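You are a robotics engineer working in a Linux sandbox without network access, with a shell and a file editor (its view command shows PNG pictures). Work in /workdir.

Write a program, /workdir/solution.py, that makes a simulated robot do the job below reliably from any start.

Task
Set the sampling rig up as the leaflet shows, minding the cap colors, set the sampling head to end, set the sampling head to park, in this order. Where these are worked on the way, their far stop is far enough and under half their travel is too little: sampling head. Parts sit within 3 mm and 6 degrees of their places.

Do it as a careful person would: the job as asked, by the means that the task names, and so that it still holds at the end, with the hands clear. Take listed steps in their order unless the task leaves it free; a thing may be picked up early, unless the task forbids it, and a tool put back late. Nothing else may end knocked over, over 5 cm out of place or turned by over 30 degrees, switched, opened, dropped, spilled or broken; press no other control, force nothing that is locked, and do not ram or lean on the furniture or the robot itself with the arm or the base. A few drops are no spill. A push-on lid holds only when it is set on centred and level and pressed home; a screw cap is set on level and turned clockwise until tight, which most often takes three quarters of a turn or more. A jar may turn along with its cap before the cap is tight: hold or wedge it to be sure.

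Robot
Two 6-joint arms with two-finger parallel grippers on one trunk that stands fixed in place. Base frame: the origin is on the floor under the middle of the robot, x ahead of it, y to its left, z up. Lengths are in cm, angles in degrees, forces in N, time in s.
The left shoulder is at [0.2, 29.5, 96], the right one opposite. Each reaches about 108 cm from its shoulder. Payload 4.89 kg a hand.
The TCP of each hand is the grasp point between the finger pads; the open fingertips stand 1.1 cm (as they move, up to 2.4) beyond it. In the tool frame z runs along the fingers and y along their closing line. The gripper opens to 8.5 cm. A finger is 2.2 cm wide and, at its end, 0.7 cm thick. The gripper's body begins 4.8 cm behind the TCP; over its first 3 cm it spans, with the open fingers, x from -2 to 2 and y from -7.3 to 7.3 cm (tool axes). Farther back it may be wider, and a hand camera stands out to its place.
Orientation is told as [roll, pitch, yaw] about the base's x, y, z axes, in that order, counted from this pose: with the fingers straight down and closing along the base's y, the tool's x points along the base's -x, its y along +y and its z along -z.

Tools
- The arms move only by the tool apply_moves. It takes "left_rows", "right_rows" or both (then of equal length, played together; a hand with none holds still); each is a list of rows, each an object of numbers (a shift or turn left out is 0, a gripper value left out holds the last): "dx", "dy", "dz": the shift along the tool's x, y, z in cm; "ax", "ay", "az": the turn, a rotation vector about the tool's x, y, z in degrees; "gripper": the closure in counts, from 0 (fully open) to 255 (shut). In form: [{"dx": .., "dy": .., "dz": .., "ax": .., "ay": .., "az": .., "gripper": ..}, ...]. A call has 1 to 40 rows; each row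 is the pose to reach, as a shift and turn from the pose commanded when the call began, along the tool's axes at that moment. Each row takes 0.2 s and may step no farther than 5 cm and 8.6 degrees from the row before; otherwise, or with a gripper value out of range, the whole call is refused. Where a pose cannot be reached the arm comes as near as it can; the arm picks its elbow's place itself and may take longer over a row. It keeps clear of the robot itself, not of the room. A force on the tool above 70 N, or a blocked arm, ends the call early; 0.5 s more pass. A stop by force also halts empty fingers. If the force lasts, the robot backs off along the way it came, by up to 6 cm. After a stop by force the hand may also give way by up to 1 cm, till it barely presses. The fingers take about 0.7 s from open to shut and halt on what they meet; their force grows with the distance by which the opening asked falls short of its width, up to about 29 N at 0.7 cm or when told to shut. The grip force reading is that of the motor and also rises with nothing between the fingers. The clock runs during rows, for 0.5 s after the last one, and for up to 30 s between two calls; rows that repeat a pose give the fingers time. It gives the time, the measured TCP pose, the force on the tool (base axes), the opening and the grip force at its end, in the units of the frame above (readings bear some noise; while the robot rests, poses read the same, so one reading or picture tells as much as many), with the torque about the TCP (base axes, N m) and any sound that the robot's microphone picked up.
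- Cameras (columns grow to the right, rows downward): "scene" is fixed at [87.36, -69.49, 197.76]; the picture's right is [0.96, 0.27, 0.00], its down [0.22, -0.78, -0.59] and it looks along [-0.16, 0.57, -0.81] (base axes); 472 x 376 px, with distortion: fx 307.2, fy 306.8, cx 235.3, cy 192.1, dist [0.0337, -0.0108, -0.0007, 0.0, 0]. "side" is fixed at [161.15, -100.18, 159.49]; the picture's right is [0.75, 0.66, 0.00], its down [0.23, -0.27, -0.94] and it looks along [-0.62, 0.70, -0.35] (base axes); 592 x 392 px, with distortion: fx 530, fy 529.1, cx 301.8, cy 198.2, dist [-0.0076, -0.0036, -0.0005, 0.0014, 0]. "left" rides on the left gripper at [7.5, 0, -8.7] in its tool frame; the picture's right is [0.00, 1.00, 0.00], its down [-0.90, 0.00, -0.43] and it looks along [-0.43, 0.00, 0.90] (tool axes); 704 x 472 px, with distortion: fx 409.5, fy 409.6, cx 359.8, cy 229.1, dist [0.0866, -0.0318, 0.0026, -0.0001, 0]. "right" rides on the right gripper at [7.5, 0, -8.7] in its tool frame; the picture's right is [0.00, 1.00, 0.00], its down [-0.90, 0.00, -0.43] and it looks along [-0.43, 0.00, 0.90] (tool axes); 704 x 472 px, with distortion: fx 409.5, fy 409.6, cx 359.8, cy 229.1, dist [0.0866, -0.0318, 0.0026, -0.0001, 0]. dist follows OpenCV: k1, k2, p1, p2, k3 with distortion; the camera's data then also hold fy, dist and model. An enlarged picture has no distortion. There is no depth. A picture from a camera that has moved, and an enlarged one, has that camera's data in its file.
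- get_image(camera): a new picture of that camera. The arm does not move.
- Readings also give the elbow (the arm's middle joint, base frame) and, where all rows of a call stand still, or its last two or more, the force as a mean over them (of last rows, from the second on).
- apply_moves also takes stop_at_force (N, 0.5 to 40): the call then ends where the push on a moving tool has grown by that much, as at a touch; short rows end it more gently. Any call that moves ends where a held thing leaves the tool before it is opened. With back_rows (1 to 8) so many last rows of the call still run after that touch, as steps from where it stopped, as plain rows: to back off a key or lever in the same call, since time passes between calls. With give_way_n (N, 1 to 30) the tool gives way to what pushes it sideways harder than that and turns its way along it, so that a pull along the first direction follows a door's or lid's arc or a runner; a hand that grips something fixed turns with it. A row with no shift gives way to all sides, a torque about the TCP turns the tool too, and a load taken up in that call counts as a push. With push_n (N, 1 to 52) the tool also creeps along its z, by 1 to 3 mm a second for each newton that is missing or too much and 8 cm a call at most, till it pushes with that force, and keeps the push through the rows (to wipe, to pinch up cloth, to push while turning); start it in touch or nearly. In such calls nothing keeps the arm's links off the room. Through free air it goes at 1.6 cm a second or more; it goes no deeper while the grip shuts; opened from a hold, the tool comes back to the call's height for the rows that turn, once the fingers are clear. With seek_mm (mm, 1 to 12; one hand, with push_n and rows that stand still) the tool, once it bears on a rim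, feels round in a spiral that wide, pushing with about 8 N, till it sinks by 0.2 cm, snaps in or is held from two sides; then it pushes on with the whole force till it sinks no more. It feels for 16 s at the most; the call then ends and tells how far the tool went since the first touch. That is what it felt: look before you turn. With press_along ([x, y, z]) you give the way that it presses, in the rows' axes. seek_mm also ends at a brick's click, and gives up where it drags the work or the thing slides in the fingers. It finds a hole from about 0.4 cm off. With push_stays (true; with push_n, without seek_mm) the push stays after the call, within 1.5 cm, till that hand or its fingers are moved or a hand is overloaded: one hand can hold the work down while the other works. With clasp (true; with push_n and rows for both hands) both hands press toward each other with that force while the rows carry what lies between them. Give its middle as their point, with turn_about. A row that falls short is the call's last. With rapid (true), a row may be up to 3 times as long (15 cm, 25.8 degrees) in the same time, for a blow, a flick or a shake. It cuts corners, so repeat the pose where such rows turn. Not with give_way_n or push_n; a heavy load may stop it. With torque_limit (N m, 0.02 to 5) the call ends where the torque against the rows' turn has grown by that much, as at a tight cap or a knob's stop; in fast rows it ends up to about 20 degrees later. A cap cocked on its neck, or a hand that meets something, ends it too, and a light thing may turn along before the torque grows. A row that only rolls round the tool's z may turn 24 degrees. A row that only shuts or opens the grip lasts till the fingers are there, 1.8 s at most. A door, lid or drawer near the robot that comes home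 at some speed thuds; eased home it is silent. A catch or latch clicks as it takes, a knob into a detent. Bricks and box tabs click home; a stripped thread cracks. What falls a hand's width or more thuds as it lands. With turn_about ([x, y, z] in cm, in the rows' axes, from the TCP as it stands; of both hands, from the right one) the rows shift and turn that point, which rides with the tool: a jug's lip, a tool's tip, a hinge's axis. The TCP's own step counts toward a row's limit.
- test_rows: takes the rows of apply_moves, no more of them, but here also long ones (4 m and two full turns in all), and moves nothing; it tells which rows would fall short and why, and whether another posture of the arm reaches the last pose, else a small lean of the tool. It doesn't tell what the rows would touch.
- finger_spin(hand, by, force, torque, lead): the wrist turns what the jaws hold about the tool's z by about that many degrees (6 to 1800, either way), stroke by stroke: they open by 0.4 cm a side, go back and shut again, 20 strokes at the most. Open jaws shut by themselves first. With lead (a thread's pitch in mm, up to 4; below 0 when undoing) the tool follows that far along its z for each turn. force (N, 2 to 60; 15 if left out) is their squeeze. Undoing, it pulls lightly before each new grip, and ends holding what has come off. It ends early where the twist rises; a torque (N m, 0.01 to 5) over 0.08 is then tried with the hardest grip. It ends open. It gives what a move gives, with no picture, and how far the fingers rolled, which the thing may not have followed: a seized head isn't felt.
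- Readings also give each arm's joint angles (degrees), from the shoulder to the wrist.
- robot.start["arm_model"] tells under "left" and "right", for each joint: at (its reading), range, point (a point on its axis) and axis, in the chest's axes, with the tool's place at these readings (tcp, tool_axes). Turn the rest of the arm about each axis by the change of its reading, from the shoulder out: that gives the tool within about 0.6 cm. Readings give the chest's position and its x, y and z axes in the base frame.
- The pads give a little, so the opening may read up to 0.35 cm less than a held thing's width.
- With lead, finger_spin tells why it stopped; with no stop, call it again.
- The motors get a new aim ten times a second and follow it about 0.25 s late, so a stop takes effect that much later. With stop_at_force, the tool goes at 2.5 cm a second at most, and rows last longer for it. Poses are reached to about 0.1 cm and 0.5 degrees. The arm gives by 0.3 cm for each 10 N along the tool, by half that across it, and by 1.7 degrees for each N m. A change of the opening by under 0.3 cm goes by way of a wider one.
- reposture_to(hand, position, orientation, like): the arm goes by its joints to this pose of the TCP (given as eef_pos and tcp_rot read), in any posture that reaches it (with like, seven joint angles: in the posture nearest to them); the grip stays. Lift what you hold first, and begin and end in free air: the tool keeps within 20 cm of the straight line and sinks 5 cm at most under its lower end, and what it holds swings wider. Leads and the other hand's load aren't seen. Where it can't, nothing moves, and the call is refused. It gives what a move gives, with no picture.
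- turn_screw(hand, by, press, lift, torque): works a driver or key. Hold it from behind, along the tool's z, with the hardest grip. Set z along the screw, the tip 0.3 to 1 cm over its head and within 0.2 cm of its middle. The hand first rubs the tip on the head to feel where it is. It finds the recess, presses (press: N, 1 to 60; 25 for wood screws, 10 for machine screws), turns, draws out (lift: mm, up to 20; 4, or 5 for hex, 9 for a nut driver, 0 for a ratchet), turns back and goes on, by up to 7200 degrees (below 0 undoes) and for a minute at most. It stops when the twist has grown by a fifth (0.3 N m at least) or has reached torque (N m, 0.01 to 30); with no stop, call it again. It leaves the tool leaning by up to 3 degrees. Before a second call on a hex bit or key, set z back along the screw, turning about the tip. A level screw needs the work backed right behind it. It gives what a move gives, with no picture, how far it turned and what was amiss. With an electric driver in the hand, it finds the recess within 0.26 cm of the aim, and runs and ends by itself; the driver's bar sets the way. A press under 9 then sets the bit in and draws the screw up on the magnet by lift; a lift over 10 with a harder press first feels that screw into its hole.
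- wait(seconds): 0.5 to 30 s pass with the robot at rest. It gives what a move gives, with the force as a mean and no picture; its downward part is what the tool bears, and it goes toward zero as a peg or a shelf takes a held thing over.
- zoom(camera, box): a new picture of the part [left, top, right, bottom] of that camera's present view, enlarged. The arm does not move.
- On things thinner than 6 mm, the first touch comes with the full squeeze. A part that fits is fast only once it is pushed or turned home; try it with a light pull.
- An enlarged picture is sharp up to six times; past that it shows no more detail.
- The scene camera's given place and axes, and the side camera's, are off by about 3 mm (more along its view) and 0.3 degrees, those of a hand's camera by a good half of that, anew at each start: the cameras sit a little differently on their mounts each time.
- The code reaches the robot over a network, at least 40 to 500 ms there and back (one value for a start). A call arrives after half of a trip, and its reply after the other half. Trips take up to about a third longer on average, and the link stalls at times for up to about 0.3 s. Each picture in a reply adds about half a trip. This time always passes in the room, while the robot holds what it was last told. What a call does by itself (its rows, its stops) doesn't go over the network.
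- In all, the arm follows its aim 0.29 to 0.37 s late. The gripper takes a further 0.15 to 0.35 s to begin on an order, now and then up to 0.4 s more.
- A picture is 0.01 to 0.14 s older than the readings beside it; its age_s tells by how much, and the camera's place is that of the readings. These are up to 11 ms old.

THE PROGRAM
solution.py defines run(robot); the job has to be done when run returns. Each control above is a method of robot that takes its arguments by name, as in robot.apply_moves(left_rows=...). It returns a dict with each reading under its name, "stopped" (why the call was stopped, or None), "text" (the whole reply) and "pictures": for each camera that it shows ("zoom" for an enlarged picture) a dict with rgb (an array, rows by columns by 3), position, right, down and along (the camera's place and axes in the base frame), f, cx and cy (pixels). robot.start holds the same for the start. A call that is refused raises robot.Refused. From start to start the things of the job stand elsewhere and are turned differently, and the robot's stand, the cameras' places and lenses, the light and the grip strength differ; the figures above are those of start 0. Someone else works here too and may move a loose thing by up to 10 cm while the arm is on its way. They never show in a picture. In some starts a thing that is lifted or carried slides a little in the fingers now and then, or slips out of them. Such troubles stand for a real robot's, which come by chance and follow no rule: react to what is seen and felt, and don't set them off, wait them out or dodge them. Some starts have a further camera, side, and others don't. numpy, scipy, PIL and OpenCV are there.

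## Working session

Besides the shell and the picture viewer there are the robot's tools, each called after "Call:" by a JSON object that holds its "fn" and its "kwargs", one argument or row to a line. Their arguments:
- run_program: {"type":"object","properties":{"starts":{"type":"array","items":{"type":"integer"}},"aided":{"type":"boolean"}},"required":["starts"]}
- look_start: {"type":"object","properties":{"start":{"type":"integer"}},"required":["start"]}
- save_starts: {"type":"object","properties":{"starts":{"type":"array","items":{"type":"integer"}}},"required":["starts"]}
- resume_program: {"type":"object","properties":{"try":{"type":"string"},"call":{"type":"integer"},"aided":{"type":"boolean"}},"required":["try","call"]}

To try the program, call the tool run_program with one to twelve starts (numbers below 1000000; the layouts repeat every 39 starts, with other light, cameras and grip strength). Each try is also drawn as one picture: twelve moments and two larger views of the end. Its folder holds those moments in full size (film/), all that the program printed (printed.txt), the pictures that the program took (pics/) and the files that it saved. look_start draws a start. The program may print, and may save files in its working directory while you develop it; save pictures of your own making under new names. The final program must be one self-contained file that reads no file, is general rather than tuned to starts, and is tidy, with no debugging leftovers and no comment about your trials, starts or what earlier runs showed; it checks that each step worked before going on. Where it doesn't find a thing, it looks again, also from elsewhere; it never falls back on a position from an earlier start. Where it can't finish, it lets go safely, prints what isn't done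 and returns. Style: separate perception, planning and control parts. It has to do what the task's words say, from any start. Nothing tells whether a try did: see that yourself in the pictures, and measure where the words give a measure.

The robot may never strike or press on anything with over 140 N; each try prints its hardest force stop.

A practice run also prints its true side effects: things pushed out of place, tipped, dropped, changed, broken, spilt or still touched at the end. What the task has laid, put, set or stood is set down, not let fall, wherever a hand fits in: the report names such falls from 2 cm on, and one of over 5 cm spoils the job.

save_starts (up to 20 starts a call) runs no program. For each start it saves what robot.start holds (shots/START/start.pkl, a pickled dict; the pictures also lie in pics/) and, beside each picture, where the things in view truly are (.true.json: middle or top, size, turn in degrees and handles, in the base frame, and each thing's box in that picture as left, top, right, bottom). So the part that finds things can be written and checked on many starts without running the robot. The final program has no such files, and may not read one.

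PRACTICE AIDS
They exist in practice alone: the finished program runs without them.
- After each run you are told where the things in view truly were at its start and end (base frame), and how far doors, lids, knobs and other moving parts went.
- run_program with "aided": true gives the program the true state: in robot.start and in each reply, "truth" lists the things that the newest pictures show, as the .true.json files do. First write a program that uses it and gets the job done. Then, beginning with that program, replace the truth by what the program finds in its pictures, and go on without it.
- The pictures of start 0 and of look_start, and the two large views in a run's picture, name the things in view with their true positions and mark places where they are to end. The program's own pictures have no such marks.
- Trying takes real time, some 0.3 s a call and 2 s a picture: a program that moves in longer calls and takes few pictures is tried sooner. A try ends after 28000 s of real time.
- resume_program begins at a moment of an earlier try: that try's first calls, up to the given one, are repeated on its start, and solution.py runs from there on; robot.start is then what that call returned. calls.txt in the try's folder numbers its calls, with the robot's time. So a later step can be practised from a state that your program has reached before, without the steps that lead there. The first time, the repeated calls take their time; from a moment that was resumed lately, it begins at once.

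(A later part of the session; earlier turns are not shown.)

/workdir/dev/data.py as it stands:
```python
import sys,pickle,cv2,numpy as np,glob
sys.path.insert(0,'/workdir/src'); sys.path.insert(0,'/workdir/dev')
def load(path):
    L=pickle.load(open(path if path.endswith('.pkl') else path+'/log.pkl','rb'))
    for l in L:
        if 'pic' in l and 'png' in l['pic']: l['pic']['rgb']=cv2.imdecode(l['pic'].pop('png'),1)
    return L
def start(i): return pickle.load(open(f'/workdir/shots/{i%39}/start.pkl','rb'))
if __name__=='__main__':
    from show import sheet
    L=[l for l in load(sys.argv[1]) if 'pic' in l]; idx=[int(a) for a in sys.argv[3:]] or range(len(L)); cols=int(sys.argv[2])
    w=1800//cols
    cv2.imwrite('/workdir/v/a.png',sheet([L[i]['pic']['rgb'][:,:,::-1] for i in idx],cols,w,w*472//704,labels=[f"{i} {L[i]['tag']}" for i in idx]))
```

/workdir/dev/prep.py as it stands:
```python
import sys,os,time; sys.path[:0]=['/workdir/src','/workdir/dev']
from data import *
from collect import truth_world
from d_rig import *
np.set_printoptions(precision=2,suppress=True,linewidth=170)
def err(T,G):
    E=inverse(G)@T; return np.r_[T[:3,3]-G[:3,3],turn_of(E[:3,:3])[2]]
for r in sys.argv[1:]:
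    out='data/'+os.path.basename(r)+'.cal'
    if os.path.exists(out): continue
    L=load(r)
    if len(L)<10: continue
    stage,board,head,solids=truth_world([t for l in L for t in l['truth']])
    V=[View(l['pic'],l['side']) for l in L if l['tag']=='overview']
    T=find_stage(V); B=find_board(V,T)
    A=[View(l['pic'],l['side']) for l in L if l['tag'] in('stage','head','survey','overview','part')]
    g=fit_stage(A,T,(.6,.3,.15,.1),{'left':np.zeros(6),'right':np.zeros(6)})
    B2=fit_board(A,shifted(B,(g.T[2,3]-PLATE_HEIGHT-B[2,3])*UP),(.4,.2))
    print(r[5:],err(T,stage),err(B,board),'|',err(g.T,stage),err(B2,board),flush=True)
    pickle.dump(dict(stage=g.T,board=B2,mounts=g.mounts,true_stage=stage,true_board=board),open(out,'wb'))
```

Call:
{"fn": "run_program", "kwargs": {
  "starts": [39,42,44,45,48,49,50,51,52,54],
  "aided": true
}}

```text
start 39: the program ran to its end; ended at 125 s after 77 calls; force stops 0; side effects: none; picture: runs/010_start39/film.png
truly, at the start (base frame, cm): sampling rig stage middle [74.5, 7.5, 99.4], turned -90.0 degrees; five-well block middle [65.7, -26.7, 92.6], turned -90.0 degrees; green-capped screening vial middle [83.6, -49.3, 93.0], turned -48.0 degrees; white-capped screening vial middle [63.8, -45.6, 93.0], turned -13.0 degrees; yellow-capped screening vial middle [75.3, -37.9, 93.6], turned -7.0 degrees; red-capped screening vial middle [74.3, -19.0, 93.6], turned 90.0 degrees; blue-capped screening vial middle [69.1, -39.5, 93.6], turned -23.0 degrees; black-capped rinse vial middle [68.8, -44.4, 93.8], turned 79.0 degrees; black-capped rinse vial middle [76.5, -45.4, 93.8], turned 158.0 degrees; cream wash cup middle [85.4, -32.7, 92.8], turned -136.0 degrees; orange waste cup middle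 [83.6, -23.7, 93.1], turned 39.0 degrees; sampling syringe middle [79.1, -38.3, 97.8], turned -90.0 degrees; sampling head middle [75.2, 23.7, 106.9], slid to 0.0 (shut 0.0, open 32.4)
truly, at the end (base frame, cm): sampling rig stage middle [74.5, 7.5, 99.4], turned -90.0 degrees; five-well block middle [65.7, -26.7, 92.6], turned -90.0 degrees; green-capped screening vial middle [83.6, -49.3, 93.0], turned -48.0 degrees; white-capped screening vial middle [63.8, -45.6, 93.0], turned -13.0 degrees; yellow-capped screening vial middle [75.3, -37.9, 93.6], turned -7.0 degrees; red-capped screening vial middle [74.3, -19.0, 93.6], turned 90.0 degrees; blue-capped screening vial middle [69.1, -39.5, 93.6], turned -23.0 degrees; black-capped rinse vial middle [68.8, -44.4, 93.8], turned 79.0 degrees; black-capped rinse vial middle [76.5, -45.4, 93.8], turned 158.0 degrees; cream wash cup middle [85.4, -32.7, 92.8], turned -136.0 degrees; orange waste cup middle [83.6, -23.7, 93.1], turned 39.0 degrees; sampling syringe middle [79.1, -38.3, 97.8], turned -90.0 degrees; sampling head middle [75.2, 23.7, 106.9], slid to 0.0 (shut 0.0, open 32.4)
truly, parts that move: sampling head slides from 0 (shut) to 324 (open) mm: 0 at the start, 0 to 0 on the way, 0 at the end
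39 pictures 7 s cpu

start 42: the program ran to its end; ended at 151 s after 74 calls; force stops 0; side effects: none; picture: runs/010_start42/film.png
truly, at the start (base frame, cm): sampling rig stage middle [74.5, 7.5, 99.4], turned -90.0 degrees; five-well block middle [65.7, -26.7, 92.6], turned -90.0 degrees; green-capped screening vial middle [84.7, -18.2, 93.0], turned 65.0 degrees; white-capped screening vial middle [72.4, -44.6, 93.0], turned 92.0 degrees; yellow-capped screening vial middle [74.7, -34.0, 93.6], turned 12.0 degrees; red-capped screening vial middle [84.4, -30.0, 93.0], turned 137.0 degrees; blue-capped screening vial middle [74.8, -28.7, 93.6], turned -69.0 degrees; black-capped rinse vial middle [66.0, -48.6, 93.8], turned -1.0 degrees; black-capped rinse vial middle [71.0, -39.2, 94.4], turned -23.0 degrees; cream wash cup middle [84.5, -22.8, 92.8], turned 33.0 degrees; orange waste cup middle [84.7, -35.8, 92.8], turned 113.0 degrees; sampling syringe middle [79.1, -38.3, 97.8], turned -90.0 degrees; sampling head middle [75.2, 23.7, 106.9], slid to 0.0 (shut 0.0, open 32.4)
truly, at the end (base frame, cm): sampling rig stage middle [74.5, 7.5, 99.4], turned -90.0 degrees; five-well block middle [65.7, -26.7, 92.6], turned -90.0 degrees; green-capped screening vial middle [84.7, -18.2, 93.0], turned 65.0 degrees; white-capped screening vial middle [72.4, -44.6, 93.0], turned 92.0 degrees; yellow-capped screening vial middle [74.7, -34.0, 93.6], turned 12.0 degrees; red-capped screening vial middle [84.4, -30.0, 93.0], turned 137.0 degrees; blue-capped screening vial middle [74.8, -28.7, 93.6], turned -69.0 degrees; black-capped rinse vial middle [66.0, -48.6, 93.8], turned -1.0 degrees; black-capped rinse vial middle [71.0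, -39.2, 94.4], turned -23.0 degrees; cream wash cup middle [84.5, -22.8, 92.8], turned 33.0 degrees; orange waste cup middle [84.7, -35.8, 92.8], turned 113.0 degrees; sampling syringe middle [79.1, -38.3, 97.8], turned -90.0 degrees; sampling head middle [75.2, 23.7, 106.9], slid to 0.0 (shut 0.0, open 32.4)
truly, parts that move: sampling head slides from 0 (shut) to 324 (open) mm: 0 at the start, 0 to 0 on the way, 0 at the end; hotplate power switch turns from -12 (shut) to 12 (open) degrees: 12 at the start, 12 to 12 on the way, 12 at the end
38 pictures 7 s cpu

start 44: the program ran to its end; ended at 135 s after 74 calls; force stops 0; side effects: none; picture: runs/010_start44/film.png
truly, at the start (base frame, cm): sampling rig stage middle [69.5, 17.5, 99.4], turned -90.0 degrees; five-well block middle [60.7, -16.7, 92.6], turned -90.0 degrees; green-capped screening vial middle [78.5, -36.4, 93.0], turned -34.0 degrees; white-capped screening vial middle [69.0, -19.5, 93.6], turned -166.0 degrees; yellow-capped screening vial middle [77.4, -9.3, 93.6], turned -171.0 degrees; red-capped screening vial middle [67.3, -37.7, 93.0], turned 94.0 degrees; blue-capped screening vial middle [63.4, -26.9, 93.6], turned 73.0 degrees; black-capped rinse vial middle [69.9, -29.4, 94.4], turned -2.0 degrees; black-capped rinse vial middle [62.9, -37.4, 93.8], turned -47.0 degrees; cream wash cup middle [80.4, -16.7, 92.8], turned 112.0 degrees; orange waste cup middle [73.8, -36.7, 92.8], turned 26.0 degrees; sampling syringe middle [74.1, -28.3, 97.8], turned -90.0 degrees; sampling head middle [70.2, 33.7, 106.9], slid to 0.0 (shut 0.0, open 32.4)
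truly, at the end (base frame, cm): sampling rig stage middle [69.5, 17.5, 99.4], turned -90.0 degrees; five-well block middle [60.7, -16.7, 92.6], turned -90.0 degrees; green-capped screening vial middle [78.5, -36.4, 93.0], turned -34.0 degrees; white-capped screening vial middle [69.0, -19.5, 93.6], turned -166.0 degrees; yellow-capped screening vial middle [77.4, -9.3, 93.6], turned -171.0 degrees; red-capped screening vial middle [67.3, -37.7, 93.0], turned 94.0 degrees; blue-capped screening vial middle [63.4, -26.9, 93.6], turned 73.0 degrees; black-capped rinse vial middle [69.9, -29.4, 94.4], turned -2.0 degrees; black-capped rinse vial middle [62.9, -37.4, 93.8], turned -47.0 degrees; cream wash cup middle [80.4, -16.7, 92.8], turned 112.0 degrees; orange waste cup middle [73.8, -36.7, 92.8], turned 26.0 degrees; sampling syringe middle [74.1, -28.3, 97.8], turned -90.0 degrees; sampling head middle [70.2, 33.7, 106.9], slid to 0.0 (shut 0.0, open 32.4)
truly, parts that move: sampling head slides from 0 (shut) to 324 (open) mm: 0 at the start, 0 to 0 on the way, 0 at the end; hotplate power switch turns from -12 (shut) to 12 (open) degrees: 12 at the start, 12 to 12 on the way, 12 at the end
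36 pictures 7 s cpu

start 45: the program ran to its end; ended at 132 s after 77 calls; force stops 0; side effects: none; picture: runs/010_start45/film.png
truly, at the start (base frame, cm): sampling rig stage middle [74.5, 17.5, 99.4], turned -90.0 degrees; five-well block middle [65.7, -16.7, 92.6], turned -90.0 degrees; green-capped screening vial middle [60.3, -3.5, 93.0], turned -80.0 degrees; white-capped screening vial middle [62.8, -28.7, 93.6], turned 151.0 degrees; yellow-capped screening vial middle [62.4, -38.9, 93.0], turned -24.0 degrees; red-capped screening vial middle [84.7, -24.5, 93.0], turned 166.0 degrees; blue-capped screening vial middle [73.1, -35.5, 93.0], turned 28.0 degrees; black-capped rinse vial middle [85.6, -15.4, 93.8], turned 138.0 degrees; black-capped rinse vial middle [75.0, -19.7, 94.4], turned -132.0 degrees; cream wash cup middle [70.4, -28.0, 93.4], turned -113.0 degrees; orange waste cup middle [85.5, -35.1, 93.0], turned 113.0 degrees; sampling syringe middle [79.1, -28.3, 97.8], turned -90.0 degrees; sampling head middle [75.2, 33.7, 106.9], slid to 0.0 (shut 0.0, open 32.4)
truly, at the end (base frame, cm): sampling rig stage middle [74.5, 17.5, 99.4], turned -90.0 degrees; five-well block middle [65.7, -16.7, 92.6], turned -90.0 degrees; green-capped screening vial middle [60.3, -3.5, 93.0], turned -80.0 degrees; white-capped screening vial middle [62.8, -28.7, 93.6], turned 151.0 degrees; yellow-capped screening vial middle [62.4, -38.9, 93.0], turned -24.0 degrees; red-capped screening vial middle [84.7, -24.5, 93.0], turned 166.0 degrees; blue-capped screening vial middle [73.1, -35.5, 93.0], turned 28.0 degrees; black-capped rinse vial middle [85.6, -15.4, 93.8], turned 138.0 degrees; black-capped rinse vial middle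 [75.0, -19.7, 94.4], turned -132.0 degrees; cream wash cup middle [70.4, -28.0, 93.4], turned -113.0 degrees; orange waste cup middle [85.5, -35.1, 93.0], turned 113.0 degrees; sampling syringe middle [79.1, -28.3, 97.8], turned -90.0 degrees; sampling head middle [75.2, 33.7, 106.9], slid to 0.0 (shut 0.0, open 32.4)
truly, parts that move: sampling head slides from 0 (shut) to 324 (open) mm: 0 at the start, 0 to 0 on the way, 0 at the end; hotplate power switch turns from -12 (shut) to 12 (open) degrees: 12 at the start, 12 to 12 on the way, 12 at the end; stir knob turns from 0 (shut) to 270 (open) degrees: 0 at the start, 0 to 0 on the way, 0 at the end
40 pictures 6 s cpu

start 48: the program ran to its end; ended at 144 s after 77 calls; force stops 0; side effects: none; picture: runs/010_start48/film.png
truly, at the start (base frame, cm): sampling rig stage middle [69.5, 17.5, 99.4], turned -90.0 degrees; five-well block middle [61.9, -16.4, 92.6], turned -91.0 degrees; green-capped screening vial middle [71.2, -18.4, 93.6], turned 108.0 degrees; white-capped screening vial middle [56.3, -38.6, 93.0], turned -5.0 degrees; yellow-capped screening vial middle [55.4, -12.9, 93.0], turned 31.0 degrees; red-capped screening vial middle [56.3, 4.9, 93.0], turned 161.0 degrees; blue-capped screening vial middle [60.0, -38.4, 93.0], turned 152.0 degrees; black-capped rinse vial middle [55.8, -1.8, 93.8], turned -153.0 degrees; black-capped rinse vial middle [66.4, -29.5, 94.4], turned -84.0 degrees; cream wash cup middle [68.2, -35.1, 92.8], turned 146.0 degrees; orange waste cup middle [76.1, -35.0, 92.8], turned -61.0 degrees; sampling syringe middle [75.2, -28.2, 97.8], turned -91.0 degrees; sampling head middle [70.2, 33.7, 106.9], slid to 0.0 (shut 0.0, open 32.4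)
truly, at the end (base frame, cm): sampling rig stage middle [69.5, 17.5, 99.4], turned -90.0 degrees; five-well block middle [61.9, -16.4, 92.6], turned -91.0 degrees; green-capped screening vial middle [71.2, -18.4, 93.6], turned 108.0 degrees; white-capped screening vial middle [56.3, -38.6, 93.0], turned -5.0 degrees; yellow-capped screening vial middle [55.4, -12.9, 93.0], turned 31.0 degrees; red-capped screening vial middle [56.3, 4.9, 93.0], turned 161.0 degrees; blue-capped screening vial middle [60.0, -38.4, 93.0], turned 152.0 degrees; black-capped rinse vial middle [55.8, -1.8, 93.8], turned -153.0 degrees; black-capped rinse vial middle [66.4, -29.5, 94.4], turned -84.0 degrees; cream wash cup middle [68.2, -35.1, 92.8], turned 146.0 degrees; orange waste cup middle [76.1, -35.0, 92.8], turned -61.0 degrees; sampling syringe middle [75.2, -28.2, 97.8], turned -91.0 degrees; sampling head middle [70.2, 33.7, 106.9], slid to 0.0 (shut 0.0, open 32.4)
truly, parts that move: sampling head slides from 0 (shut) to 324 (open) mm: 0 at the start, 0 to 0 on the way, 0 at the end
39 pictures 8 s cpu

start 49: the program ran to its end; ended at 149 s after 77 calls; force stops 0; side effects: none; picture: runs/010_start49/film.png
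truly, at the start (base frame, cm): sampling rig stage middle [69.5, 12.5, 99.4], turned -90.0 degrees; five-well block middle [79.8, -31.1, 92.4], turned -96.0 degrees; green-capped screening vial middle [69.0, -29.3, 93.6], turned 163.0 degrees; white-capped screening vial middle [69.9, -19.9, 93.6], turned 28.0 degrees; yellow-capped screening vial middle [70.1, -14.9, 93.6], turned 39.0 degrees; red-capped screening vial middle [57.9, -38.7, 93.0], turned -175.0 degrees; blue-capped screening vial middle [62.0, -15.0, 93.6], turned -179.0 degrees; black-capped rinse vial middle [71.5, -40.2, 93.8], turned -122.0 degrees; black-capped rinse vial middle [55.8, -20.2, 93.8], turned 79.0 degrees; cream wash cup middle [62.4, -43.7, 92.8], turned 0.0 degrees; orange waste cup middle [55.9, -30.4, 93.1], turned -86.0 degrees; sampling syringe middle [74.1, -33.3, 97.8], turned -90.0 degrees; sampling head middle [70.2, 28.7, 106.9], slid to 0.0 (shut 0.0, open 32.4)
truly, at the end (base frame, cm): sampling rig stage middle [69.5, 12.5, 99.4], turned -90.0 degrees; five-well block middle [79.8, -31.1, 92.4], turned -96.0 degrees; green-capped screening vial middle [69.0, -29.3, 93.6], turned 163.0 degrees; white-capped screening vial middle [69.9, -19.9, 93.6], turned 28.0 degrees; yellow-capped screening vial middle [70.1, -14.9, 93.6], turned 39.0 degrees; red-capped screening vial middle [57.9, -38.7, 93.0], turned -175.0 degrees; blue-capped screening vial middle [62.0, -15.0, 93.6], turned -179.0 degrees; black-capped rinse vial middle [71.5, -40.2, 93.8], turned -122.0 degrees; black-capped rinse vial middle [55.8, -20.2, 93.8], turned 79.0 degrees; cream wash cup middle [62.4, -43.7, 92.8], turned 0.0 degrees; orange waste cup middle [55.9, -30.4, 93.1], turned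 -86.0 degrees; sampling syringe middle [74.1, -33.3, 97.8], turned -90.0 degrees; sampling head middle [70.2, 28.7, 106.9], slid to 0.0 (shut 0.0, open 32.4)
truly, parts that move: sampling head slides from 0 (shut) to 324 (open) mm: 0 at the start, 0 to 0 on the way, 0 at the end
39 pictures 7 s cpu

start 50: the program ran to its end; ended at 136 s after 81 calls; force stops 0; side effects: none; picture: runs/010_start50/film.png
truly, at the start (base frame, cm): sampling rig stage middle [74.5, 12.5, 99.4], turned -90.0 degrees; five-well block middle [65.7, -21.7, 92.6], turned -90.0 degrees; green-capped screening vial middle [61.5, -31.0, 93.0], turned -106.0 degrees; white-capped screening vial middle [85.2, -40.7, 93.0], turned -5.0 degrees; yellow-capped screening vial middle [74.9, -41.5, 93.0], turned 96.0 degrees; red-capped screening vial middle [79.5, -42.0, 93.0], turned 170.0 degrees; blue-capped screening vial middle [83.8, -31.9, 93.0], turned -86.0 degrees; black-capped rinse vial middle [85.4, -26.4, 93.8], turned -141.0 degrees; black-capped rinse vial middle [62.2, -38.6, 93.8], turned -54.0 degrees; cream wash cup middle [73.0, -32.9, 93.4], turned 23.0 degrees; orange waste cup middle [84.3, -36.1, 93.1], turned -59.0 degrees; sampling syringe middle [79.1, -33.3, 97.8], turned -90.0 degrees; sampling head middle [75.2, 28.7, 106.9], slid to 0.0 (shut 0.0, open 32.4)
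truly, at the end (base frame, cm): sampling rig stage middle [74.5, 12.5, 99.4], turned -90.0 degrees; five-well block middle [65.7, -21.7, 92.6], turned -90.0 degrees; green-capped screening vial middle [61.5, -31.0, 93.0], turned -106.0 degrees; white-capped screening vial middle [85.2, -40.7, 93.0], turned -5.0 degrees; yellow-capped screening vial middle [74.9, -41.5, 93.0], turned 96.0 degrees; red-capped screening vial middle [79.5, -42.0, 93.0], turned 170.0 degrees; blue-capped screening vial middle [83.8, -31.9, 93.0], turned -86.0 degrees; black-capped rinse vial middle [85.4, -26.4, 93.8], turned -141.0 degrees; black-capped rinse vial middle [62.2, -38.6, 93.8], turned -54.0 degrees; cream wash cup middle [73.0, -32.9, 93.4], turned 23.0 degrees; orange waste cup middle [84.3, -36.1, 93.1], turned -59.0 degrees; sampling syringe middle [79.1, -33.3, 97.8], turned -90.0 degrees; sampling head middle [75.2, 28.7, 106.9], slid to 0.0 (shut 0.0, open 32.4)
truly, parts that move: sampling head slides from 0 (shut) to 324 (open) mm: 0 at the start, 0 to 0 on the way, 0 at the end; hotplate power switch turns from -12 (shut) to 12 (open) degrees: 12 at the start, 12 to 12 on the way, 12 at the end; stir knob turns from 0 (shut) to 270 (open) degrees: 0 at the start, 0 to 0 on the way, 0 at the end
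42 pictures 7 s cpu

start 51: the program ran to its end; ended at 138 s after 75 calls; force stops 0; side effects: none; picture: runs/010_start51/film.png
truly, at the start (base frame, cm): sampling rig stage middle [69.5, 17.5, 99.4], turned -90.0 degrees; five-well block middle [60.7, -16.7, 92.6], turned -90.0 degrees; green-capped screening vial middle [56.7, -29.0, 93.0], turned -57.0 degrees; white-capped screening vial middle [80.4, -9.3, 93.0], turned 148.0 degrees; yellow-capped screening vial middle [66.3, -30.0, 93.6], turned -111.0 degrees; red-capped screening vial middle [70.1, -32.1, 93.0], turned -50.0 degrees; blue-capped screening vial middle [80.0, -23.5, 93.0], turned -57.0 degrees; black-capped rinse vial middle [80.0, -18.2, 93.8], turned 56.0 degrees; black-capped rinse vial middle [74.6, -34.9, 93.8], turned -61.0 degrees; cream wash cup middle [67.5, -37.6, 92.8], turned 55.0 degrees; orange waste cup middle [58.7, -35.6, 92.8], turned 25.0 degrees; sampling syringe middle [74.1, -28.3, 97.8], turned -90.0 degrees; sampling head middle [70.2, 33.7, 106.9], slid to 0.0 (shut 0.0, open 32.4)
truly, at the end (base frame, cm): sampling rig stage middle [69.5, 17.5, 99.4], turned -90.0 degrees; five-well block middle [60.7, -16.7, 92.6], turned -90.0 degrees; green-capped screening vial middle [56.7, -29.0, 93.0], turned -57.0 degrees; white-capped screening vial middle [80.4, -9.3, 93.0], turned 148.0 degrees; yellow-capped screening vial middle [66.3, -30.0, 93.6], turned -111.0 degrees; red-capped screening vial middle [70.1, -32.1, 93.0], turned -50.0 degrees; blue-capped screening vial middle [80.0, -23.5, 93.0], turned -57.0 degrees; black-capped rinse vial middle [80.0, -18.2, 93.8], turned 56.0 degrees; black-capped rinse vial middle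 [74.6, -34.9, 93.8], turned -61.0 degrees; cream wash cup middle [67.5, -37.6, 92.8], turned 55.0 degrees; orange waste cup middle [58.7, -35.6, 92.8], turned 25.0 degrees; sampling syringe middle [74.1, -28.3, 97.8], turned -90.0 degrees; sampling head middle [70.2, 33.7, 106.9], slid to 0.0 (shut 0.0, open 32.4)
truly, parts that move: sampling head slides from 0 (shut) to 324 (open) mm: 0 at the start, 0 to 0 on the way, 0 at the end; hotplate power switch turns from -12 (shut) to 12 (open) degrees: 12 at the start, 12 to 12 on the way, 12 at the end
39 pictures 7 s cpu

start 52: the program ran to its end; ended at 127 s after 77 calls; force stops 0; side effects: none; picture: runs/010_start52/film.png
truly, at the start (base frame, cm): sampling rig stage middle [64.5, 22.5, 99.4], turned -90.0 degrees; five-well block middle [55.7, -11.7, 92.6], turned -90.0 degrees; green-capped screening vial middle [75.5, -11.0, 93.0], turned 57.0 degrees; white-capped screening vial middle [65.2, -17.2, 93.6], turned 20.0 degrees; yellow-capped screening vial middle [51.8, 5.3, 93.0], turned -23.0 degrees; red-capped screening vial middle [51.8, 13.5, 93.0], turned -5.0 degrees; blue-capped screening vial middle [65.0, -32.7, 93.0], turned 104.0 degrees; black-capped rinse vial middle [68.9, -31.3, 93.8], turned 1.0 degrees; black-capped rinse vial middle [75.0, -21.8, 93.8], turned 52.0 degrees; cream wash cup middle [52.6, -24.9, 93.4], turned -63.0 degrees; orange waste cup middle [75.1, -34.1, 93.0], turned 104.0 degrees; sampling syringe middle [69.1, -23.3, 97.8], turned -90.0 degrees; sampling head middle [65.2, 38.7, 106.9], slid to 0.0 (shut 0.0, open 32.4)
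truly, at the end (base frame, cm): sampling rig stage middle [64.5, 22.5, 99.4], turned -90.0 degrees; five-well block middle [55.7, -11.7, 92.6], turned -90.0 degrees; green-capped screening vial middle [75.5, -11.0, 93.0], turned 57.0 degrees; white-capped screening vial middle [65.2, -17.2, 93.6], turned 20.0 degrees; yellow-capped screening vial middle [51.8, 5.3, 93.0], turned -23.0 degrees; red-capped screening vial middle [51.8, 13.5, 93.0], turned -5.0 degrees; blue-capped screening vial middle [65.0, -32.7, 93.0], turned 104.0 degrees; black-capped rinse vial middle [68.9, -31.3, 93.8], turned 1.0 degrees; black-capped rinse vial middle [75.0, -21.8, 93.8], turned 52.0 degrees; cream wash cup middle [52.6, -24.9, 93.4], turned -63.0 degrees; orange waste cup middle [75.1, -34.1, 93.0], turned 104.0 degrees; sampling syringe middle [69.1, -23.3, 97.8], turned -90.0 degrees; sampling head middle [65.2, 38.7, 106.9], slid to 0.0 (shut 0.0, open 32.4)
truly, parts that move: sampling head slides from 0 (shut) to 324 (open) mm: 0 at the start, 0 to 0 on the way, 0 at the end
40 pictures 7 s cpu

start 54: the program ran to its end; ended at 151 s after 75 calls; force stops 0; side effects: none; picture: runs/010_start54/film.png
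truly, at the start (base frame, cm): sampling rig stage middle [74.5, 2.5, 99.4], turned -90.0 degrees; five-well block middle [65.7, -31.7, 92.6], turned -90.0 degrees; green-capped screening vial middle [59.8, -41.9, 93.0], turned -157.0 degrees; white-capped screening vial middle [66.6, -51.2, 93.0], turned -105.0 degrees; yellow-capped screening vial middle [61.8, -7.8, 93.0], turned -81.0 degrees; red-capped screening vial middle [85.5, -28.9, 93.0], turned -150.0 degrees; blue-capped screening vial middle [74.1, -33.5, 93.6], turned 114.0 degrees; black-capped rinse vial middle [72.7, -43.3, 94.4], turned -76.0 degrees; black-capped rinse vial middle [83.9, -44.9, 93.8], turned -12.0 degrees; cream wash cup middle [74.8, -52.4, 92.8], turned -2.0 degrees; orange waste cup middle [80.0, -50.8, 92.8], turned 71.0 degrees; sampling syringe middle [79.1, -43.3, 97.8], turned -90.0 degrees; sampling head middle [75.2, 18.7, 106.9], slid to 0.0 (shut 0.0, open 32.4)
truly, at the end (base frame, cm): sampling rig stage middle [74.5, 2.5, 99.4], turned -90.0 degrees; five-well block middle [65.7, -31.7, 92.6], turned -90.0 degrees; green-capped screening vial middle [59.8, -41.9, 93.0], turned -157.0 degrees; white-capped screening vial middle [66.6, -51.2, 93.0], turned -105.0 degrees; yellow-capped screening vial middle [61.8, -7.8, 93.0], turned -81.0 degrees; red-capped screening vial middle [85.5, -28.9, 93.0], turned -150.0 degrees; blue-capped screening vial middle [74.1, -33.5, 93.6], turned 114.0 degrees; black-capped rinse vial middle [72.7, -43.3, 94.4], turned -76.0 degrees; black-capped rinse vial middle [83.9, -44.9, 93.8], turned -12.0 degrees; cream wash cup middle [74.8, -52.4, 92.8], turned -2.0 degrees; orange waste cup middle [80.0, -50.8, 92.8], turned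 71.0 degrees; sampling syringe middle [79.1, -43.3, 97.8], turned -90.0 degrees; sampling head middle [75.2, 18.7, 106.9], slid to 0.0 (shut 0.0, open 32.4)
truly, parts that move: sampling head slides from 0 (shut) to 324 (open) mm: 0 at the start, 0 to 0 on the way, 0 at the end
38 pictures 7 s cpu
```

Call:
{"fn": "run_program", "kwargs": {
  "starts": [55,57,62,68,69,70,71,74,76,77],
  "aided": true
}}

```text
start 55: the program ran to its end; ended at 126 s after 75 calls; force stops 0; side effects: none; picture: runs/011_start55/film.png
truly, at the start (base frame, cm): sampling rig stage middle [64.5, 17.5, 99.4], turned -90.0 degrees; five-well block middle [55.7, -16.7, 92.6], turned -90.0 degrees; green-capped screening vial middle [63.0, -32.8, 93.0], turned 74.0 degrees; white-capped screening vial middle [67.4, -39.6, 93.0], turned 180.0 degrees; yellow-capped screening vial middle [73.3, -36.5, 93.0], turned 139.0 degrees; red-capped screening vial middle [60.2, -36.8, 93.0], turned 29.0 degrees; blue-capped screening vial middle [75.5, -23.9, 93.0], turned -8.0 degrees; black-capped rinse vial middle [69.1, -11.1, 94.4], turned -90.0 degrees; black-capped rinse vial middle [54.1, -35.0, 93.8], turned 19.0 degrees; cream wash cup middle [75.2, -28.7, 92.8], turned 3.0 degrees; orange waste cup middle [75.3, -9.7, 92.8], turned -173.0 degrees; sampling syringe middle [69.1, -28.3, 97.8], turned -90.0 degrees; sampling head middle [65.2, 33.7, 106.9], slid to 0.0 (shut 0.0, open 32.4)
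truly, at the end (base frame, cm): sampling rig stage middle [64.5, 17.5, 99.4], turned -90.0 degrees; five-well block middle [55.7, -16.7, 92.6], turned -90.0 degrees; green-capped screening vial middle [63.0, -32.8, 93.0], turned 74.0 degrees; white-capped screening vial middle [67.4, -39.6, 93.0], turned 180.0 degrees; yellow-capped screening vial middle [73.3, -36.5, 93.0], turned 139.0 degrees; red-capped screening vial middle [60.2, -36.8, 93.0], turned 29.0 degrees; blue-capped screening vial middle [75.5, -23.9, 93.0], turned -8.0 degrees; black-capped rinse vial middle [69.1, -11.1, 94.4], turned -90.0 degrees; black-capped rinse vial middle [54.1, -35.0, 93.8], turned 19.0 degrees; cream wash cup middle [75.2, -28.7, 92.8], turned 3.0 degrees; orange waste cup middle [75.3, -9.7, 92.8], turned -173.0 degrees; sampling syringe middle [69.1, -28.3, 97.8], turned -90.0 degrees; sampling head middle [65.2, 33.7, 106.9], slid to 0.0 (shut 0.0, open 32.4)
truly, parts that move: sampling head slides from 0 (shut) to 324 (open) mm: 0 at the start, 0 to 0 on the way, 0 at the end
38 pictures 8 s cpu

start 57: the program ran to its end; ended at 166 s after 83 calls; force stops 0; side effects: none; picture: runs/011_start57/film.png
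truly, at the start (base frame, cm): sampling rig stage middle [54.5, 17.5, 99.4], turned -90.0 degrees; five-well block middle [45.7, -16.7, 92.6], turned -90.0 degrees; green-capped screening vial middle [64.4, -15.5, 93.0], turned -105.0 degrees; white-capped screening vial middle [40.9, 10.9, 93.0], turned 176.0 degrees; yellow-capped screening vial middle [62.4, -31.9, 93.0], turned 131.0 degrees; red-capped screening vial middle [42.6, -37.2, 93.0], turned -86.0 degrees; blue-capped screening vial middle [65.3, -8.9, 93.0], turned 169.0 degrees; black-capped rinse vial middle [41.1, -28.6, 93.8], turned 159.0 degrees; black-capped rinse vial middle [50.3, -37.8, 93.8], turned -141.0 degrees; cream wash cup middle [54.0, -32.6, 93.1], turned 102.0 degrees; orange waste cup middle [60.8, -36.4, 92.8], turned 176.0 degrees; sampling syringe middle [59.1, -28.3, 97.8], turned -90.0 degrees; sampling head middle [55.2, 33.7, 106.9], slid to 0.0 (shut 0.0, open 32.4)
truly, at the end (base frame, cm): sampling rig stage middle [54.5, 17.5, 99.4], turned -90.0 degrees; five-well block middle [45.7, -16.7, 92.6], turned -90.0 degrees; green-capped screening vial middle [64.4, -15.5, 93.0], turned -105.0 degrees; white-capped screening vial middle [40.9, 10.9, 93.0], turned 176.0 degrees; yellow-capped screening vial middle [62.4, -31.9, 93.0], turned 131.0 degrees; red-capped screening vial middle [42.6, -37.2, 93.0], turned -86.0 degrees; blue-capped screening vial middle [65.3, -8.9, 93.0], turned 169.0 degrees; black-capped rinse vial middle [41.1, -28.6, 93.8], turned 159.0 degrees; black-capped rinse vial middle [50.3, -37.8, 93.8], turned -141.0 degrees; cream wash cup middle [54.0, -32.6, 93.1], turned 102.0 degrees; orange waste cup middle [60.8, -36.4, 92.8], turned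 176.0 degrees; sampling syringe middle [59.1, -28.3, 97.8], turned -90.0 degrees; sampling head middle [55.2, 33.7, 106.9], slid to 0.0 (shut 0.0, open 32.4)
truly, parts that move: sampling head slides from 0 (shut) to 324 (open) mm: 0 at the start, 0 to 0 on the way, 0 at the end; stir knob turns from 0 (shut) to 270 (open) degrees: 0 at the start, 0 to 0 on the way, 0 at the end
42 pictures 8 s cpu

start 62: the program ran to its end; ended at 149 s after 79 calls; force stops 0; side effects: none; picture: runs/011_start62/film.png
truly, at the start (base frame, cm): sampling rig stage middle [69.5, 22.5, 99.4], turned -90.0 degrees; five-well block middle [60.7, -11.7, 92.6], turned -90.0 degrees; green-capped screening vial middle [56.0, 11.1, 93.0], turned -112.0 degrees; white-capped screening vial middle [79.3, -5.7, 93.0], turned 179.0 degrees; yellow-capped screening vial middle [55.5, -18.5, 93.0], turned -123.0 degrees; red-capped screening vial middle [71.2, -30.6, 93.0], turned -16.0 degrees; blue-capped screening vial middle [62.4, -30.8, 93.0], turned 137.0 degrees; black-capped rinse vial middle [80.1, -32.0, 93.8], turned -63.0 degrees; black-capped rinse vial middle [80.3, -10.9, 93.8], turned 111.0 degrees; cream wash cup middle [60.9, -23.4, 93.4], turned -90.0 degrees; orange waste cup middle [78.9, -24.0, 93.1], turned 3.0 degrees; sampling syringe middle [74.1, -23.3, 97.8], turned -90.0 degrees; sampling head middle [70.2, 38.7, 106.9], slid to 0.0 (shut 0.0, open 32.4)
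truly, at the end (base frame, cm): sampling rig stage middle [69.5, 22.5, 99.4], turned -90.0 degrees; five-well block middle [60.7, -11.7, 92.6], turned -90.0 degrees; green-capped screening vial middle [56.0, 11.1, 93.0], turned -112.0 degrees; white-capped screening vial middle [79.3, -5.7, 93.0], turned 179.0 degrees; yellow-capped screening vial middle [55.5, -18.5, 93.0], turned -123.0 degrees; red-capped screening vial middle [71.2, -30.6, 93.0], turned -16.0 degrees; blue-capped screening vial middle [62.4, -30.8, 93.0], turned 137.0 degrees; black-capped rinse vial middle [80.1, -32.0, 93.8], turned -63.0 degrees; black-capped rinse vial middle [80.3, -10.9, 93.8], turned 111.0 degrees; cream wash cup middle [60.9, -23.4, 93.4], turned -90.0 degrees; orange waste cup middle [78.9, -24.0, 93.1], turned 3.0 degrees; sampling syringe middle [74.1, -23.3, 97.8], turned -90.0 degrees; sampling head middle [70.2, 38.7, 106.9], slid to 0.0 (shut 0.0, open 32.4)
truly, parts that move: sampling head slides from 0 (shut) to 324 (open) mm: 0 at the start, 0 to 0 on the way, 0 at the end; hotplate power switch turns from -12 (shut) to 12 (open) degrees: 12 at the start, 12 to 12 on the way, 12 at the end
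40 pictures 9 s cpu

start 68: the program ran to its end; ended at 121 s after 73 calls; force stops 0; side effects: none; picture: runs/011_start68/film.png
truly, at the start (base frame, cm): sampling rig stage middle [74.5, 2.5, 99.4], turned -90.0 degrees; five-well block middle [65.7, -31.7, 92.6], turned -90.0 degrees; green-capped screening vial middle [84.4, -35.1, 93.0], turned -155.0 degrees; white-capped screening vial middle [61.5, -37.7, 93.0], turned -89.0 degrees; yellow-capped screening vial middle [84.8, -50.9, 93.0], turned -136.0 degrees; red-capped screening vial middle [72.1, -44.1, 93.6], turned -133.0 degrees; blue-capped screening vial middle [70.1, -50.3, 93.0], turned 83.0 degrees; black-capped rinse vial middle [65.7, -52.6, 93.8], turned -179.0 degrees; black-capped rinse vial middle [60.8, -43.8, 93.8], turned 17.0 degrees; cream wash cup middle [74.5, -52.7, 92.8], turned 105.0 degrees; orange waste cup middle [60.2, -0.4, 92.8], turned -100.0 degrees; sampling syringe middle [79.1, -43.3, 97.8], turned -90.0 degrees; sampling head middle [75.2, 18.7, 106.9], slid to 0.0 (shut 0.0, open 32.4)
truly, at the end (base frame, cm): sampling rig stage middle [74.5, 2.5, 99.4], turned -90.0 degrees; five-well block middle [65.7, -31.7, 92.6], turned -90.0 degrees; green-capped screening vial middle [84.4, -35.1, 93.0], turned -155.0 degrees; white-capped screening vial middle [61.5, -37.7, 93.0], turned -89.0 degrees; yellow-capped screening vial middle [84.8, -50.9, 93.0], turned -136.0 degrees; red-capped screening vial middle [72.1, -44.1, 93.6], turned -133.0 degrees; blue-capped screening vial middle [70.1, -50.3, 93.0], turned 83.0 degrees; black-capped rinse vial middle [65.7, -52.6, 93.8], turned -179.0 degrees; black-capped rinse vial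 middle [60.8, -43.8, 93.8], turned 17.0 degrees; cream wash cup middle [74.5, -52.7, 92.8], turned 105.0 degrees; orange waste cup middle [60.2, -0.4, 92.8], turned -100.0 degrees; sampling syringe middle [79.1, -43.3, 97.8], turned -90.0 degrees; sampling head middle [75.2, 18.7, 106.9], slid to 0.0 (shut 0.0, open 32.4)
truly, parts that move: sampling head slides from 0 (shut) to 324 (open) mm: 0 at the start, 0 to 0 on the way, 0 at the end; hotplate power switch turns from -12 (shut) to 12 (open) degrees: 12 at the start, 12 to 12 on the way, 12 at the end; stir knob turns from 0 (shut) to 270 (open) degrees: 0 at the start, 0 to 0 on the way, 0 at the end
37 pictures 7 s cpu

start 69: the program ran to its end; ended at 141 s after 79 calls; force stops 0; side effects: none; picture: runs/011_start69/film.png
truly, at the start (base frame, cm): sampling rig stage middle [64.5, 2.5, 99.4], turned -90.0 degrees; five-well block middle [75.3, -31.1, 92.3], turned -96.0 degrees; green-capped screening vial middle [51.7, -18.2, 93.0], turned 102.0 degrees; white-capped screening vial middle [51.6, -42.7, 93.0], turned -16.0 degrees; yellow-capped screening vial middle [53.1, -29.9, 93.6], turned -171.0 degrees; red-capped screening vial middle [51.7, -11.1, 93.0], turned 12.0 degrees; blue-capped screening vial middle [62.7, -51.5, 93.0], turned -178.0 degrees; black-capped rinse vial middle [51.8, -50.1, 93.8], turned 47.0 degrees; black-capped rinse vial middle [66.8, -51.1, 93.8], turned 79.0 degrees; cream wash cup middle [57.2, -34.3, 93.4], turned 94.0 degrees; orange waste cup middle [65.1, -31.5, 93.4], turned -23.0 degrees; sampling syringe middle [69.1, -43.3, 97.8], turned -90.0 degrees; sampling head middle [65.2, 18.7, 106.9], slid to 0.0 (shut 0.0, open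 32.4)
truly, at the end (base frame, cm): sampling rig stage middle [64.5, 2.5, 99.4], turned -90.0 degrees; five-well block middle [75.3, -31.1, 92.3], turned -96.0 degrees; green-capped screening vial middle [51.7, -18.2, 93.0], turned 102.0 degrees; white-capped screening vial middle [51.6, -42.7, 93.0], turned -16.0 degrees; yellow-capped screening vial middle [53.1, -29.9, 93.6], turned -171.0 degrees; red-capped screening vial middle [51.7, -11.1, 93.0], turned 12.0 degrees; blue-capped screening vial middle [62.7, -51.5, 93.0], turned -178.0 degrees; black-capped rinse vial middle [51.8, -50.1, 93.8], turned 47.0 degrees; black-capped rinse vial middle [66.8, -51.1, 93.8], turned 79.0 degrees; cream wash cup middle [57.2, -34.3, 93.4], turned 94.0 degrees; orange waste cup middle [65.1, -31.5, 93.4], turned -23.0 degrees; sampling syringe middle [69.1, -43.3, 97.8], turned -90.0 degrees; sampling head middle [65.2, 18.7, 106.9], slid to 0.0 (shut 0.0, open 32.4)
truly, parts that move: sampling head slides from 0 (shut) to 324 (open) mm: 0 at the start, 0 to 0 on the way, 0 at the end; hotplate power switch turns from -12 (shut) to 12 (open) degrees: 12 at the start, 12 to 12 on the way, 12 at the end; stir knob turns from 0 (shut) to 270 (open) degrees: 0 at the start, 0 to 0 on the way, 0 at the end
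40 pictures 8 s cpu

start 70: the program ran to its end; ended at 124 s after 76 calls; force stops 0; side effects: none; picture: runs/011_start70/film.png
truly, at the start (base frame, cm): sampling rig stage middle [79.5, 17.5, 99.4], turned -90.0 degrees; five-well block middle [67.0, -14.7, 92.5], turned -85.0 degrees; green-capped screening vial middle [80.4, -14.2, 93.6], turned -71.0 degrees; white-capped screening vial middle [79.6, -30.3, 93.6], turned 34.0 degrees; yellow-capped screening vial middle [78.6, -35.6, 93.0], turned -174.0 degrees; red-capped screening vial middle [65.9, 6.4, 93.0], turned -10.0 degrees; blue-capped screening vial middle [73.2, -18.2, 93.6], turned 174.0 degrees; black-capped rinse vial middle [74.1, -35.4, 93.8], turned 0.0 degrees; black-capped rinse vial middle [89.4, -13.3, 93.8], turned 81.0 degrees; cream wash cup middle [68.8, -35.0, 92.8], turned 15.0 degrees; orange waste cup middle [85.8, -36.1, 92.8], turned 118.0 degrees; sampling syringe middle [84.1, -28.3, 97.8], turned -90.0 degrees; sampling head middle [80.2, 33.7, 106.9], slid to 0.0 (shut 0.0, open 32.4)
truly, at the end (base frame, cm): sampling rig stage middle [79.5, 17.5, 99.4], turned -90.0 degrees; five-well block middle [67.0, -14.7, 92.5], turned -85.0 degrees; green-capped screening vial middle [80.4, -14.2, 93.6], turned -71.0 degrees; white-capped screening vial middle [79.6, -30.3, 93.6], turned 34.0 degrees; yellow-capped screening vial middle [78.6, -35.6, 93.0], turned -174.0 degrees; red-capped screening vial middle [65.9, 6.4, 93.0], turned -10.0 degrees; blue-capped screening vial middle [73.2, -18.2, 93.6], turned 174.0 degrees; black-capped rinse vial middle [74.1, -35.4, 93.8], turned 0.0 degrees; black-capped rinse vial middle [89.4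, -13.3, 93.8], turned 81.0 degrees; cream wash cup middle [68.8, -35.0, 92.8], turned 15.0 degrees; orange waste cup middle [85.8, -36.1, 92.8], turned 118.0 degrees; sampling syringe middle [84.1, -28.3, 97.8], turned -90.0 degrees; sampling head middle [80.2, 33.7, 106.9], slid to 0.0 (shut 0.0, open 32.4)
truly, parts that move: sampling head slides from 0 (shut) to 324 (open) mm: 0 at the start, 0 to 0 on the way, 0 at the end; hotplate power switch turns from -12 (shut) to 12 (open) degrees: 12 at the start, 12 to 12 on the way, 12 at the end
39 pictures 7 s cpu

start 71: the program ran to its end; ended at 162 s after 82 calls; force stops 0; side effects: none; picture: runs/011_start71/film.png
truly, at the start (base frame, cm): sampling rig stage middle [59.5, 17.5, 99.4], turned -90.0 degrees; five-well block middle [50.7, -16.7, 92.6], turned -90.0 degrees; green-capped screening vial middle [56.0, -10.7, 93.6], turned -90.0 degrees; white-capped screening vial middle [70.4, -15.8, 93.0], turned -121.0 degrees; yellow-capped screening vial middle [70.6, -25.4, 93.0], turned -60.0 degrees; red-capped screening vial middle [60.2, -15.7, 93.6], turned -95.0 degrees; blue-capped screening vial middle [47.9, -38.3, 93.0], turned 102.0 degrees; black-capped rinse vial middle [52.2, -35.7, 93.8], turned 122.0 degrees; black-capped rinse vial middle [60.9, -35.9, 93.8], turned 93.0 degrees; cream wash cup middle [50.9, -28.4, 93.4], turned -90.0 degrees; orange waste cup middle [64.1, -22.0, 93.4], turned -90.0 degrees; sampling syringe middle [64.1, -28.3, 97.8], turned -90.0 degrees; sampling head middle [60.2, 33.7, 106.9], slid to 0.0 (shut 0.0, open 32.4)
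truly, at the end (base frame, cm): sampling rig stage middle [59.5, 17.5, 99.4], turned -90.0 degrees; five-well block middle [50.7, -16.7, 92.6], turned -90.0 degrees; green-capped screening vial middle [56.0, -10.7, 93.6], turned -90.0 degrees; white-capped screening vial middle [70.4, -15.8, 93.0], turned -121.0 degrees; yellow-capped screening vial middle [70.6, -25.4, 93.0], turned -60.0 degrees; red-capped screening vial middle [60.2, -15.7, 93.6], turned -95.0 degrees; blue-capped screening vial middle [47.9, -38.3, 93.0], turned 102.0 degrees; black-capped rinse vial middle [52.2, -35.7, 93.8], turned 122.0 degrees; black-capped rinse vial middle [60.9, -35.9, 93.8], turned 93.0 degrees; cream wash cup middle [50.9, -28.4, 93.4], turned -90.0 degrees; orange waste cup middle [64.1, -22.0, 93.4], turned -90.0 degrees; sampling syringe middle [64.1, -28.3, 97.8], turned -90.0 degrees; sampling head middle [60.2, 33.7, 106.9], slid to 0.0 (shut 0.0, open 32.4)
truly, parts that move: sampling head slides from 0 (shut) to 324 (open) mm: 0 at the start, 0 to 0 on the way, 0 at the end; hotplate power switch turns from -12 (shut) to 12 (open) degrees: 12 at the start, 12 to 12 on the way, 12 at the end; stir knob turns from 0 (shut) to 270 (open) degrees: 0 at the start, 0 to 0 on the way, 0 at the end
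43 pictures 8 s cpu

start 74: the program ran to its end; ended at 134 s after 79 calls; force stops 0; side effects: none; picture: runs/011_start74/film.png
truly, at the start (base frame, cm): sampling rig stage middle [69.5, 17.5, 99.4], turned -90.0 degrees; five-well block middle [61.7, -14.7, 92.6], turned 90.0 degrees; green-capped screening vial middle [79.7, -15.1, 93.0], turned -94.0 degrees; white-capped screening vial middle [70.2, -21.7, 93.6], turned -163.0 degrees; yellow-capped screening vial middle [56.9, 4.2, 93.0], turned 131.0 degrees; red-capped screening vial middle [55.0, -13.4, 93.0], turned -64.0 degrees; blue-capped screening vial middle [80.7, -23.5, 93.0], turned -98.0 degrees; black-capped rinse vial middle [74.0, -21.7, 94.4], turned 99.0 degrees; black-capped rinse vial middle [60.2, -38.9, 93.8], turned -136.0 degrees; cream wash cup middle [78.9, -34.4, 93.1], turned -5.0 degrees; orange waste cup middle [67.5, -29.4, 93.4], turned -165.0 degrees; sampling syringe middle [74.1, -28.3, 97.8], turned -90.0 degrees; sampling head middle [70.2, 33.7, 106.9], slid to 0.0 (shut 0.0, open 32.4)
truly, at the end (base frame, cm): sampling rig stage middle [69.5, 17.5, 99.4], turned -90.0 degrees; five-well block middle [61.7, -14.7, 92.6], turned 90.0 degrees; green-capped screening vial middle [79.7, -15.1, 93.0], turned -94.0 degrees; white-capped screening vial middle [70.2, -21.7, 93.6], turned -163.0 degrees; yellow-capped screening vial middle [56.9, 4.2, 93.0], turned 131.0 degrees; red-capped screening vial middle [55.0, -13.4, 93.0], turned -64.0 degrees; blue-capped screening vial middle [80.7, -23.5, 93.0], turned -98.0 degrees; black-capped rinse vial middle [74.0, -21.7, 94.4], turned 99.0 degrees; black-capped rinse vial middle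 [60.2, -38.9, 93.8], turned -136.0 degrees; cream wash cup middle [78.9, -34.4, 93.1], turned -5.0 degrees; orange waste cup middle [67.5, -29.4, 93.4], turned -165.0 degrees; sampling syringe middle [74.1, -28.3, 97.8], turned -90.0 degrees; sampling head middle [70.2, 33.7, 106.9], slid to 0.0 (shut 0.0, open 32.4)
truly, parts that move: sampling head slides from 0 (shut) to 324 (open) mm: 0 at the start, 0 to 0 on the way, 0 at the end
40 pictures 8 s cpu

start 76: the program ran to its end; ended at 157 s after 78 calls; force stops 0; side effects: none; picture: runs/011_start76/film.png
truly, at the start (base frame, cm): sampling rig stage middle [69.5, 12.5, 99.4], turned -90.0 degrees; five-well block middle [60.7, -21.7, 92.6], turned -90.0 degrees; green-capped screening vial middle [80.3, -31.4, 93.0], turned -70.0 degrees; white-capped screening vial middle [55.1, -20.5, 93.0], turned 109.0 degrees; yellow-capped screening vial middle [55.8, 1.8, 93.0], turned 68.0 degrees; red-capped screening vial middle [67.0, -43.0, 93.0], turned -74.0 degrees; blue-capped screening vial middle [59.4, -41.6, 93.0], turned -137.0 degrees; black-capped rinse vial middle [82.3, -28.5, 92.1], turned 84.0 degrees; black-capped rinse vial middle [55.6, -25.6, 93.8], turned 111.0 degrees; cream wash cup middle [70.4, -15.8, 93.4], turned 108.0 degrees; orange waste cup middle [69.1, -21.4, 93.4], turned 15.0 degrees; sampling syringe middle [74.1, -33.3, 97.8], turned -90.0 degrees; sampling head middle [70.2, 28.7, 106.9], slid to 0.0 (shut 0.0, open 32.4)
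truly, at the end (base frame, cm): sampling rig stage middle [69.5, 12.5, 99.4], turned -90.0 degrees; five-well block middle [60.7, -21.7, 92.6], turned -90.0 degrees; green-capped screening vial middle [80.3, -31.4, 93.0], turned -70.0 degrees; white-capped screening vial middle [55.1, -20.5, 93.0], turned 109.0 degrees; yellow-capped screening vial middle [55.8, 1.8, 93.0], turned 68.0 degrees; red-capped screening vial middle [67.0, -43.0, 93.0], turned -74.0 degrees; blue-capped screening vial middle [59.4, -41.6, 93.0], turned -137.0 degrees; black-capped rinse vial middle [82.3, -28.5, 92.1], turned 84.0 degrees; black-capped rinse vial middle [55.6, -25.6, 93.8], turned 111.0 degrees; cream wash cup middle [70.4, -15.8, 93.4], turned 108.0 degrees; orange waste cup middle [69.1, -21.4, 93.4], turned 15.0 degrees; sampling syringe middle [74.1, -33.3, 97.8], turned -90.0 degrees; sampling head middle [70.2, 28.7, 106.9], slid to 0.0 (shut 0.0, open 32.4)
truly, parts that move: sampling head slides from 0 (shut) to 324 (open) mm: 0 at the start, 0 to 0 on the way, 0 at the end; hotplate power switch turns from -12 (shut) to 12 (open) degrees: 12 at the start, 12 to 12 on the way, 12 at the end; stir knob turns from 0 (shut) to 270 (open) degrees: 0 at the start, 0 to 0 on the way, 0 at the end
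41 pictures 7 s cpu

start 77: the program ran to its end; ended at 146 s after 76 calls; force stops 0; side effects: none; picture: runs/011_start77/film.png
truly, at the start (base frame, cm): sampling rig stage middle [74.5, 2.5, 99.4], turned -90.0 degrees; five-well block middle [65.7, -31.7, 92.6], turned -90.0 degrees; green-capped screening vial middle [85.0, -31.9, 93.0], turned 84.0 degrees; white-capped screening vial middle [71.7, -43.8, 93.6], turned 73.0 degrees; yellow-capped screening vial middle [85.3, -39.8, 93.0], turned 17.0 degrees; red-capped screening vial middle [61.9, -12.5, 93.0], turned 38.0 degrees; blue-capped screening vial middle [62.4, -50.2, 93.0], turned -124.0 degrees; black-capped rinse vial middle [75.7, -37.7, 94.4], turned -49.0 degrees; black-capped rinse vial middle [79.1, -31.1, 94.4], turned -90.0 degrees; cream wash cup middle [79.0, -53.5, 92.8], turned 60.0 degrees; orange waste cup middle [72.6, -49.2, 92.8], turned -178.0 degrees; sampling syringe middle [79.1, -43.3, 97.8], turned -90.0 degrees; sampling head middle [75.2, 18.7, 106.9], slid to 0.0 (shut 0.0, open 32.4)
truly, at the end (base frame, cm): sampling rig stage middle [74.5, 2.5, 99.4], turned -90.0 degrees; five-well block middle [65.7, -31.7, 92.6], turned -90.0 degrees; green-capped screening vial middle [85.0, -31.9, 93.0], turned 84.0 degrees; white-capped screening vial middle [71.7, -43.8, 93.6], turned 73.0 degrees; yellow-capped screening vial middle [85.3, -39.8, 93.0], turned 17.0 degrees; red-capped screening vial middle [61.9, -12.5, 93.0], turned 38.0 degrees; blue-capped screening vial middle [62.4, -50.2, 93.0], turned -124.0 degrees; black-capped rinse vial middle [75.7, -37.7, 94.4], turned -49.0 degrees; black-capped rinse vial middle [79.1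, -31.1, 94.4], turned -90.0 degrees; cream wash cup middle [79.0, -53.5, 92.8], turned 60.0 degrees; orange waste cup middle [72.6, -49.2, 92.8], turned -178.0 degrees; sampling syringe middle [79.1, -43.3, 97.8], turned -90.0 degrees; sampling head middle [75.2, 18.7, 106.9], slid to 0.0 (shut 0.0, open 32.4)
truly, parts that move: sampling head slides from 0 (shut) to 324 (open) mm: 0 at the start, 0 to 0 on the way, 0 at the end; hotplate power switch turns from -12 (shut) to 12 (open) degrees: 12 at the start, 12 to 12 on the way, 12 at the end
39 pictures 8 s cpu
```

```bash
cd /workdir; cat data/train1.txt; (nohup python3 dev/prep.py runs/010_* runs/011_* > data/prep.txt 2>&1 &)
```

```text
84179 weights
50 9 0.2075
500 83 0.2274
1000 166 0.2323
1500 265 0.2414
2000 376 0.2214
2500 474 0.2095
3000 582 0.1967
3500 698 0.185
4000 814 0.1698
```

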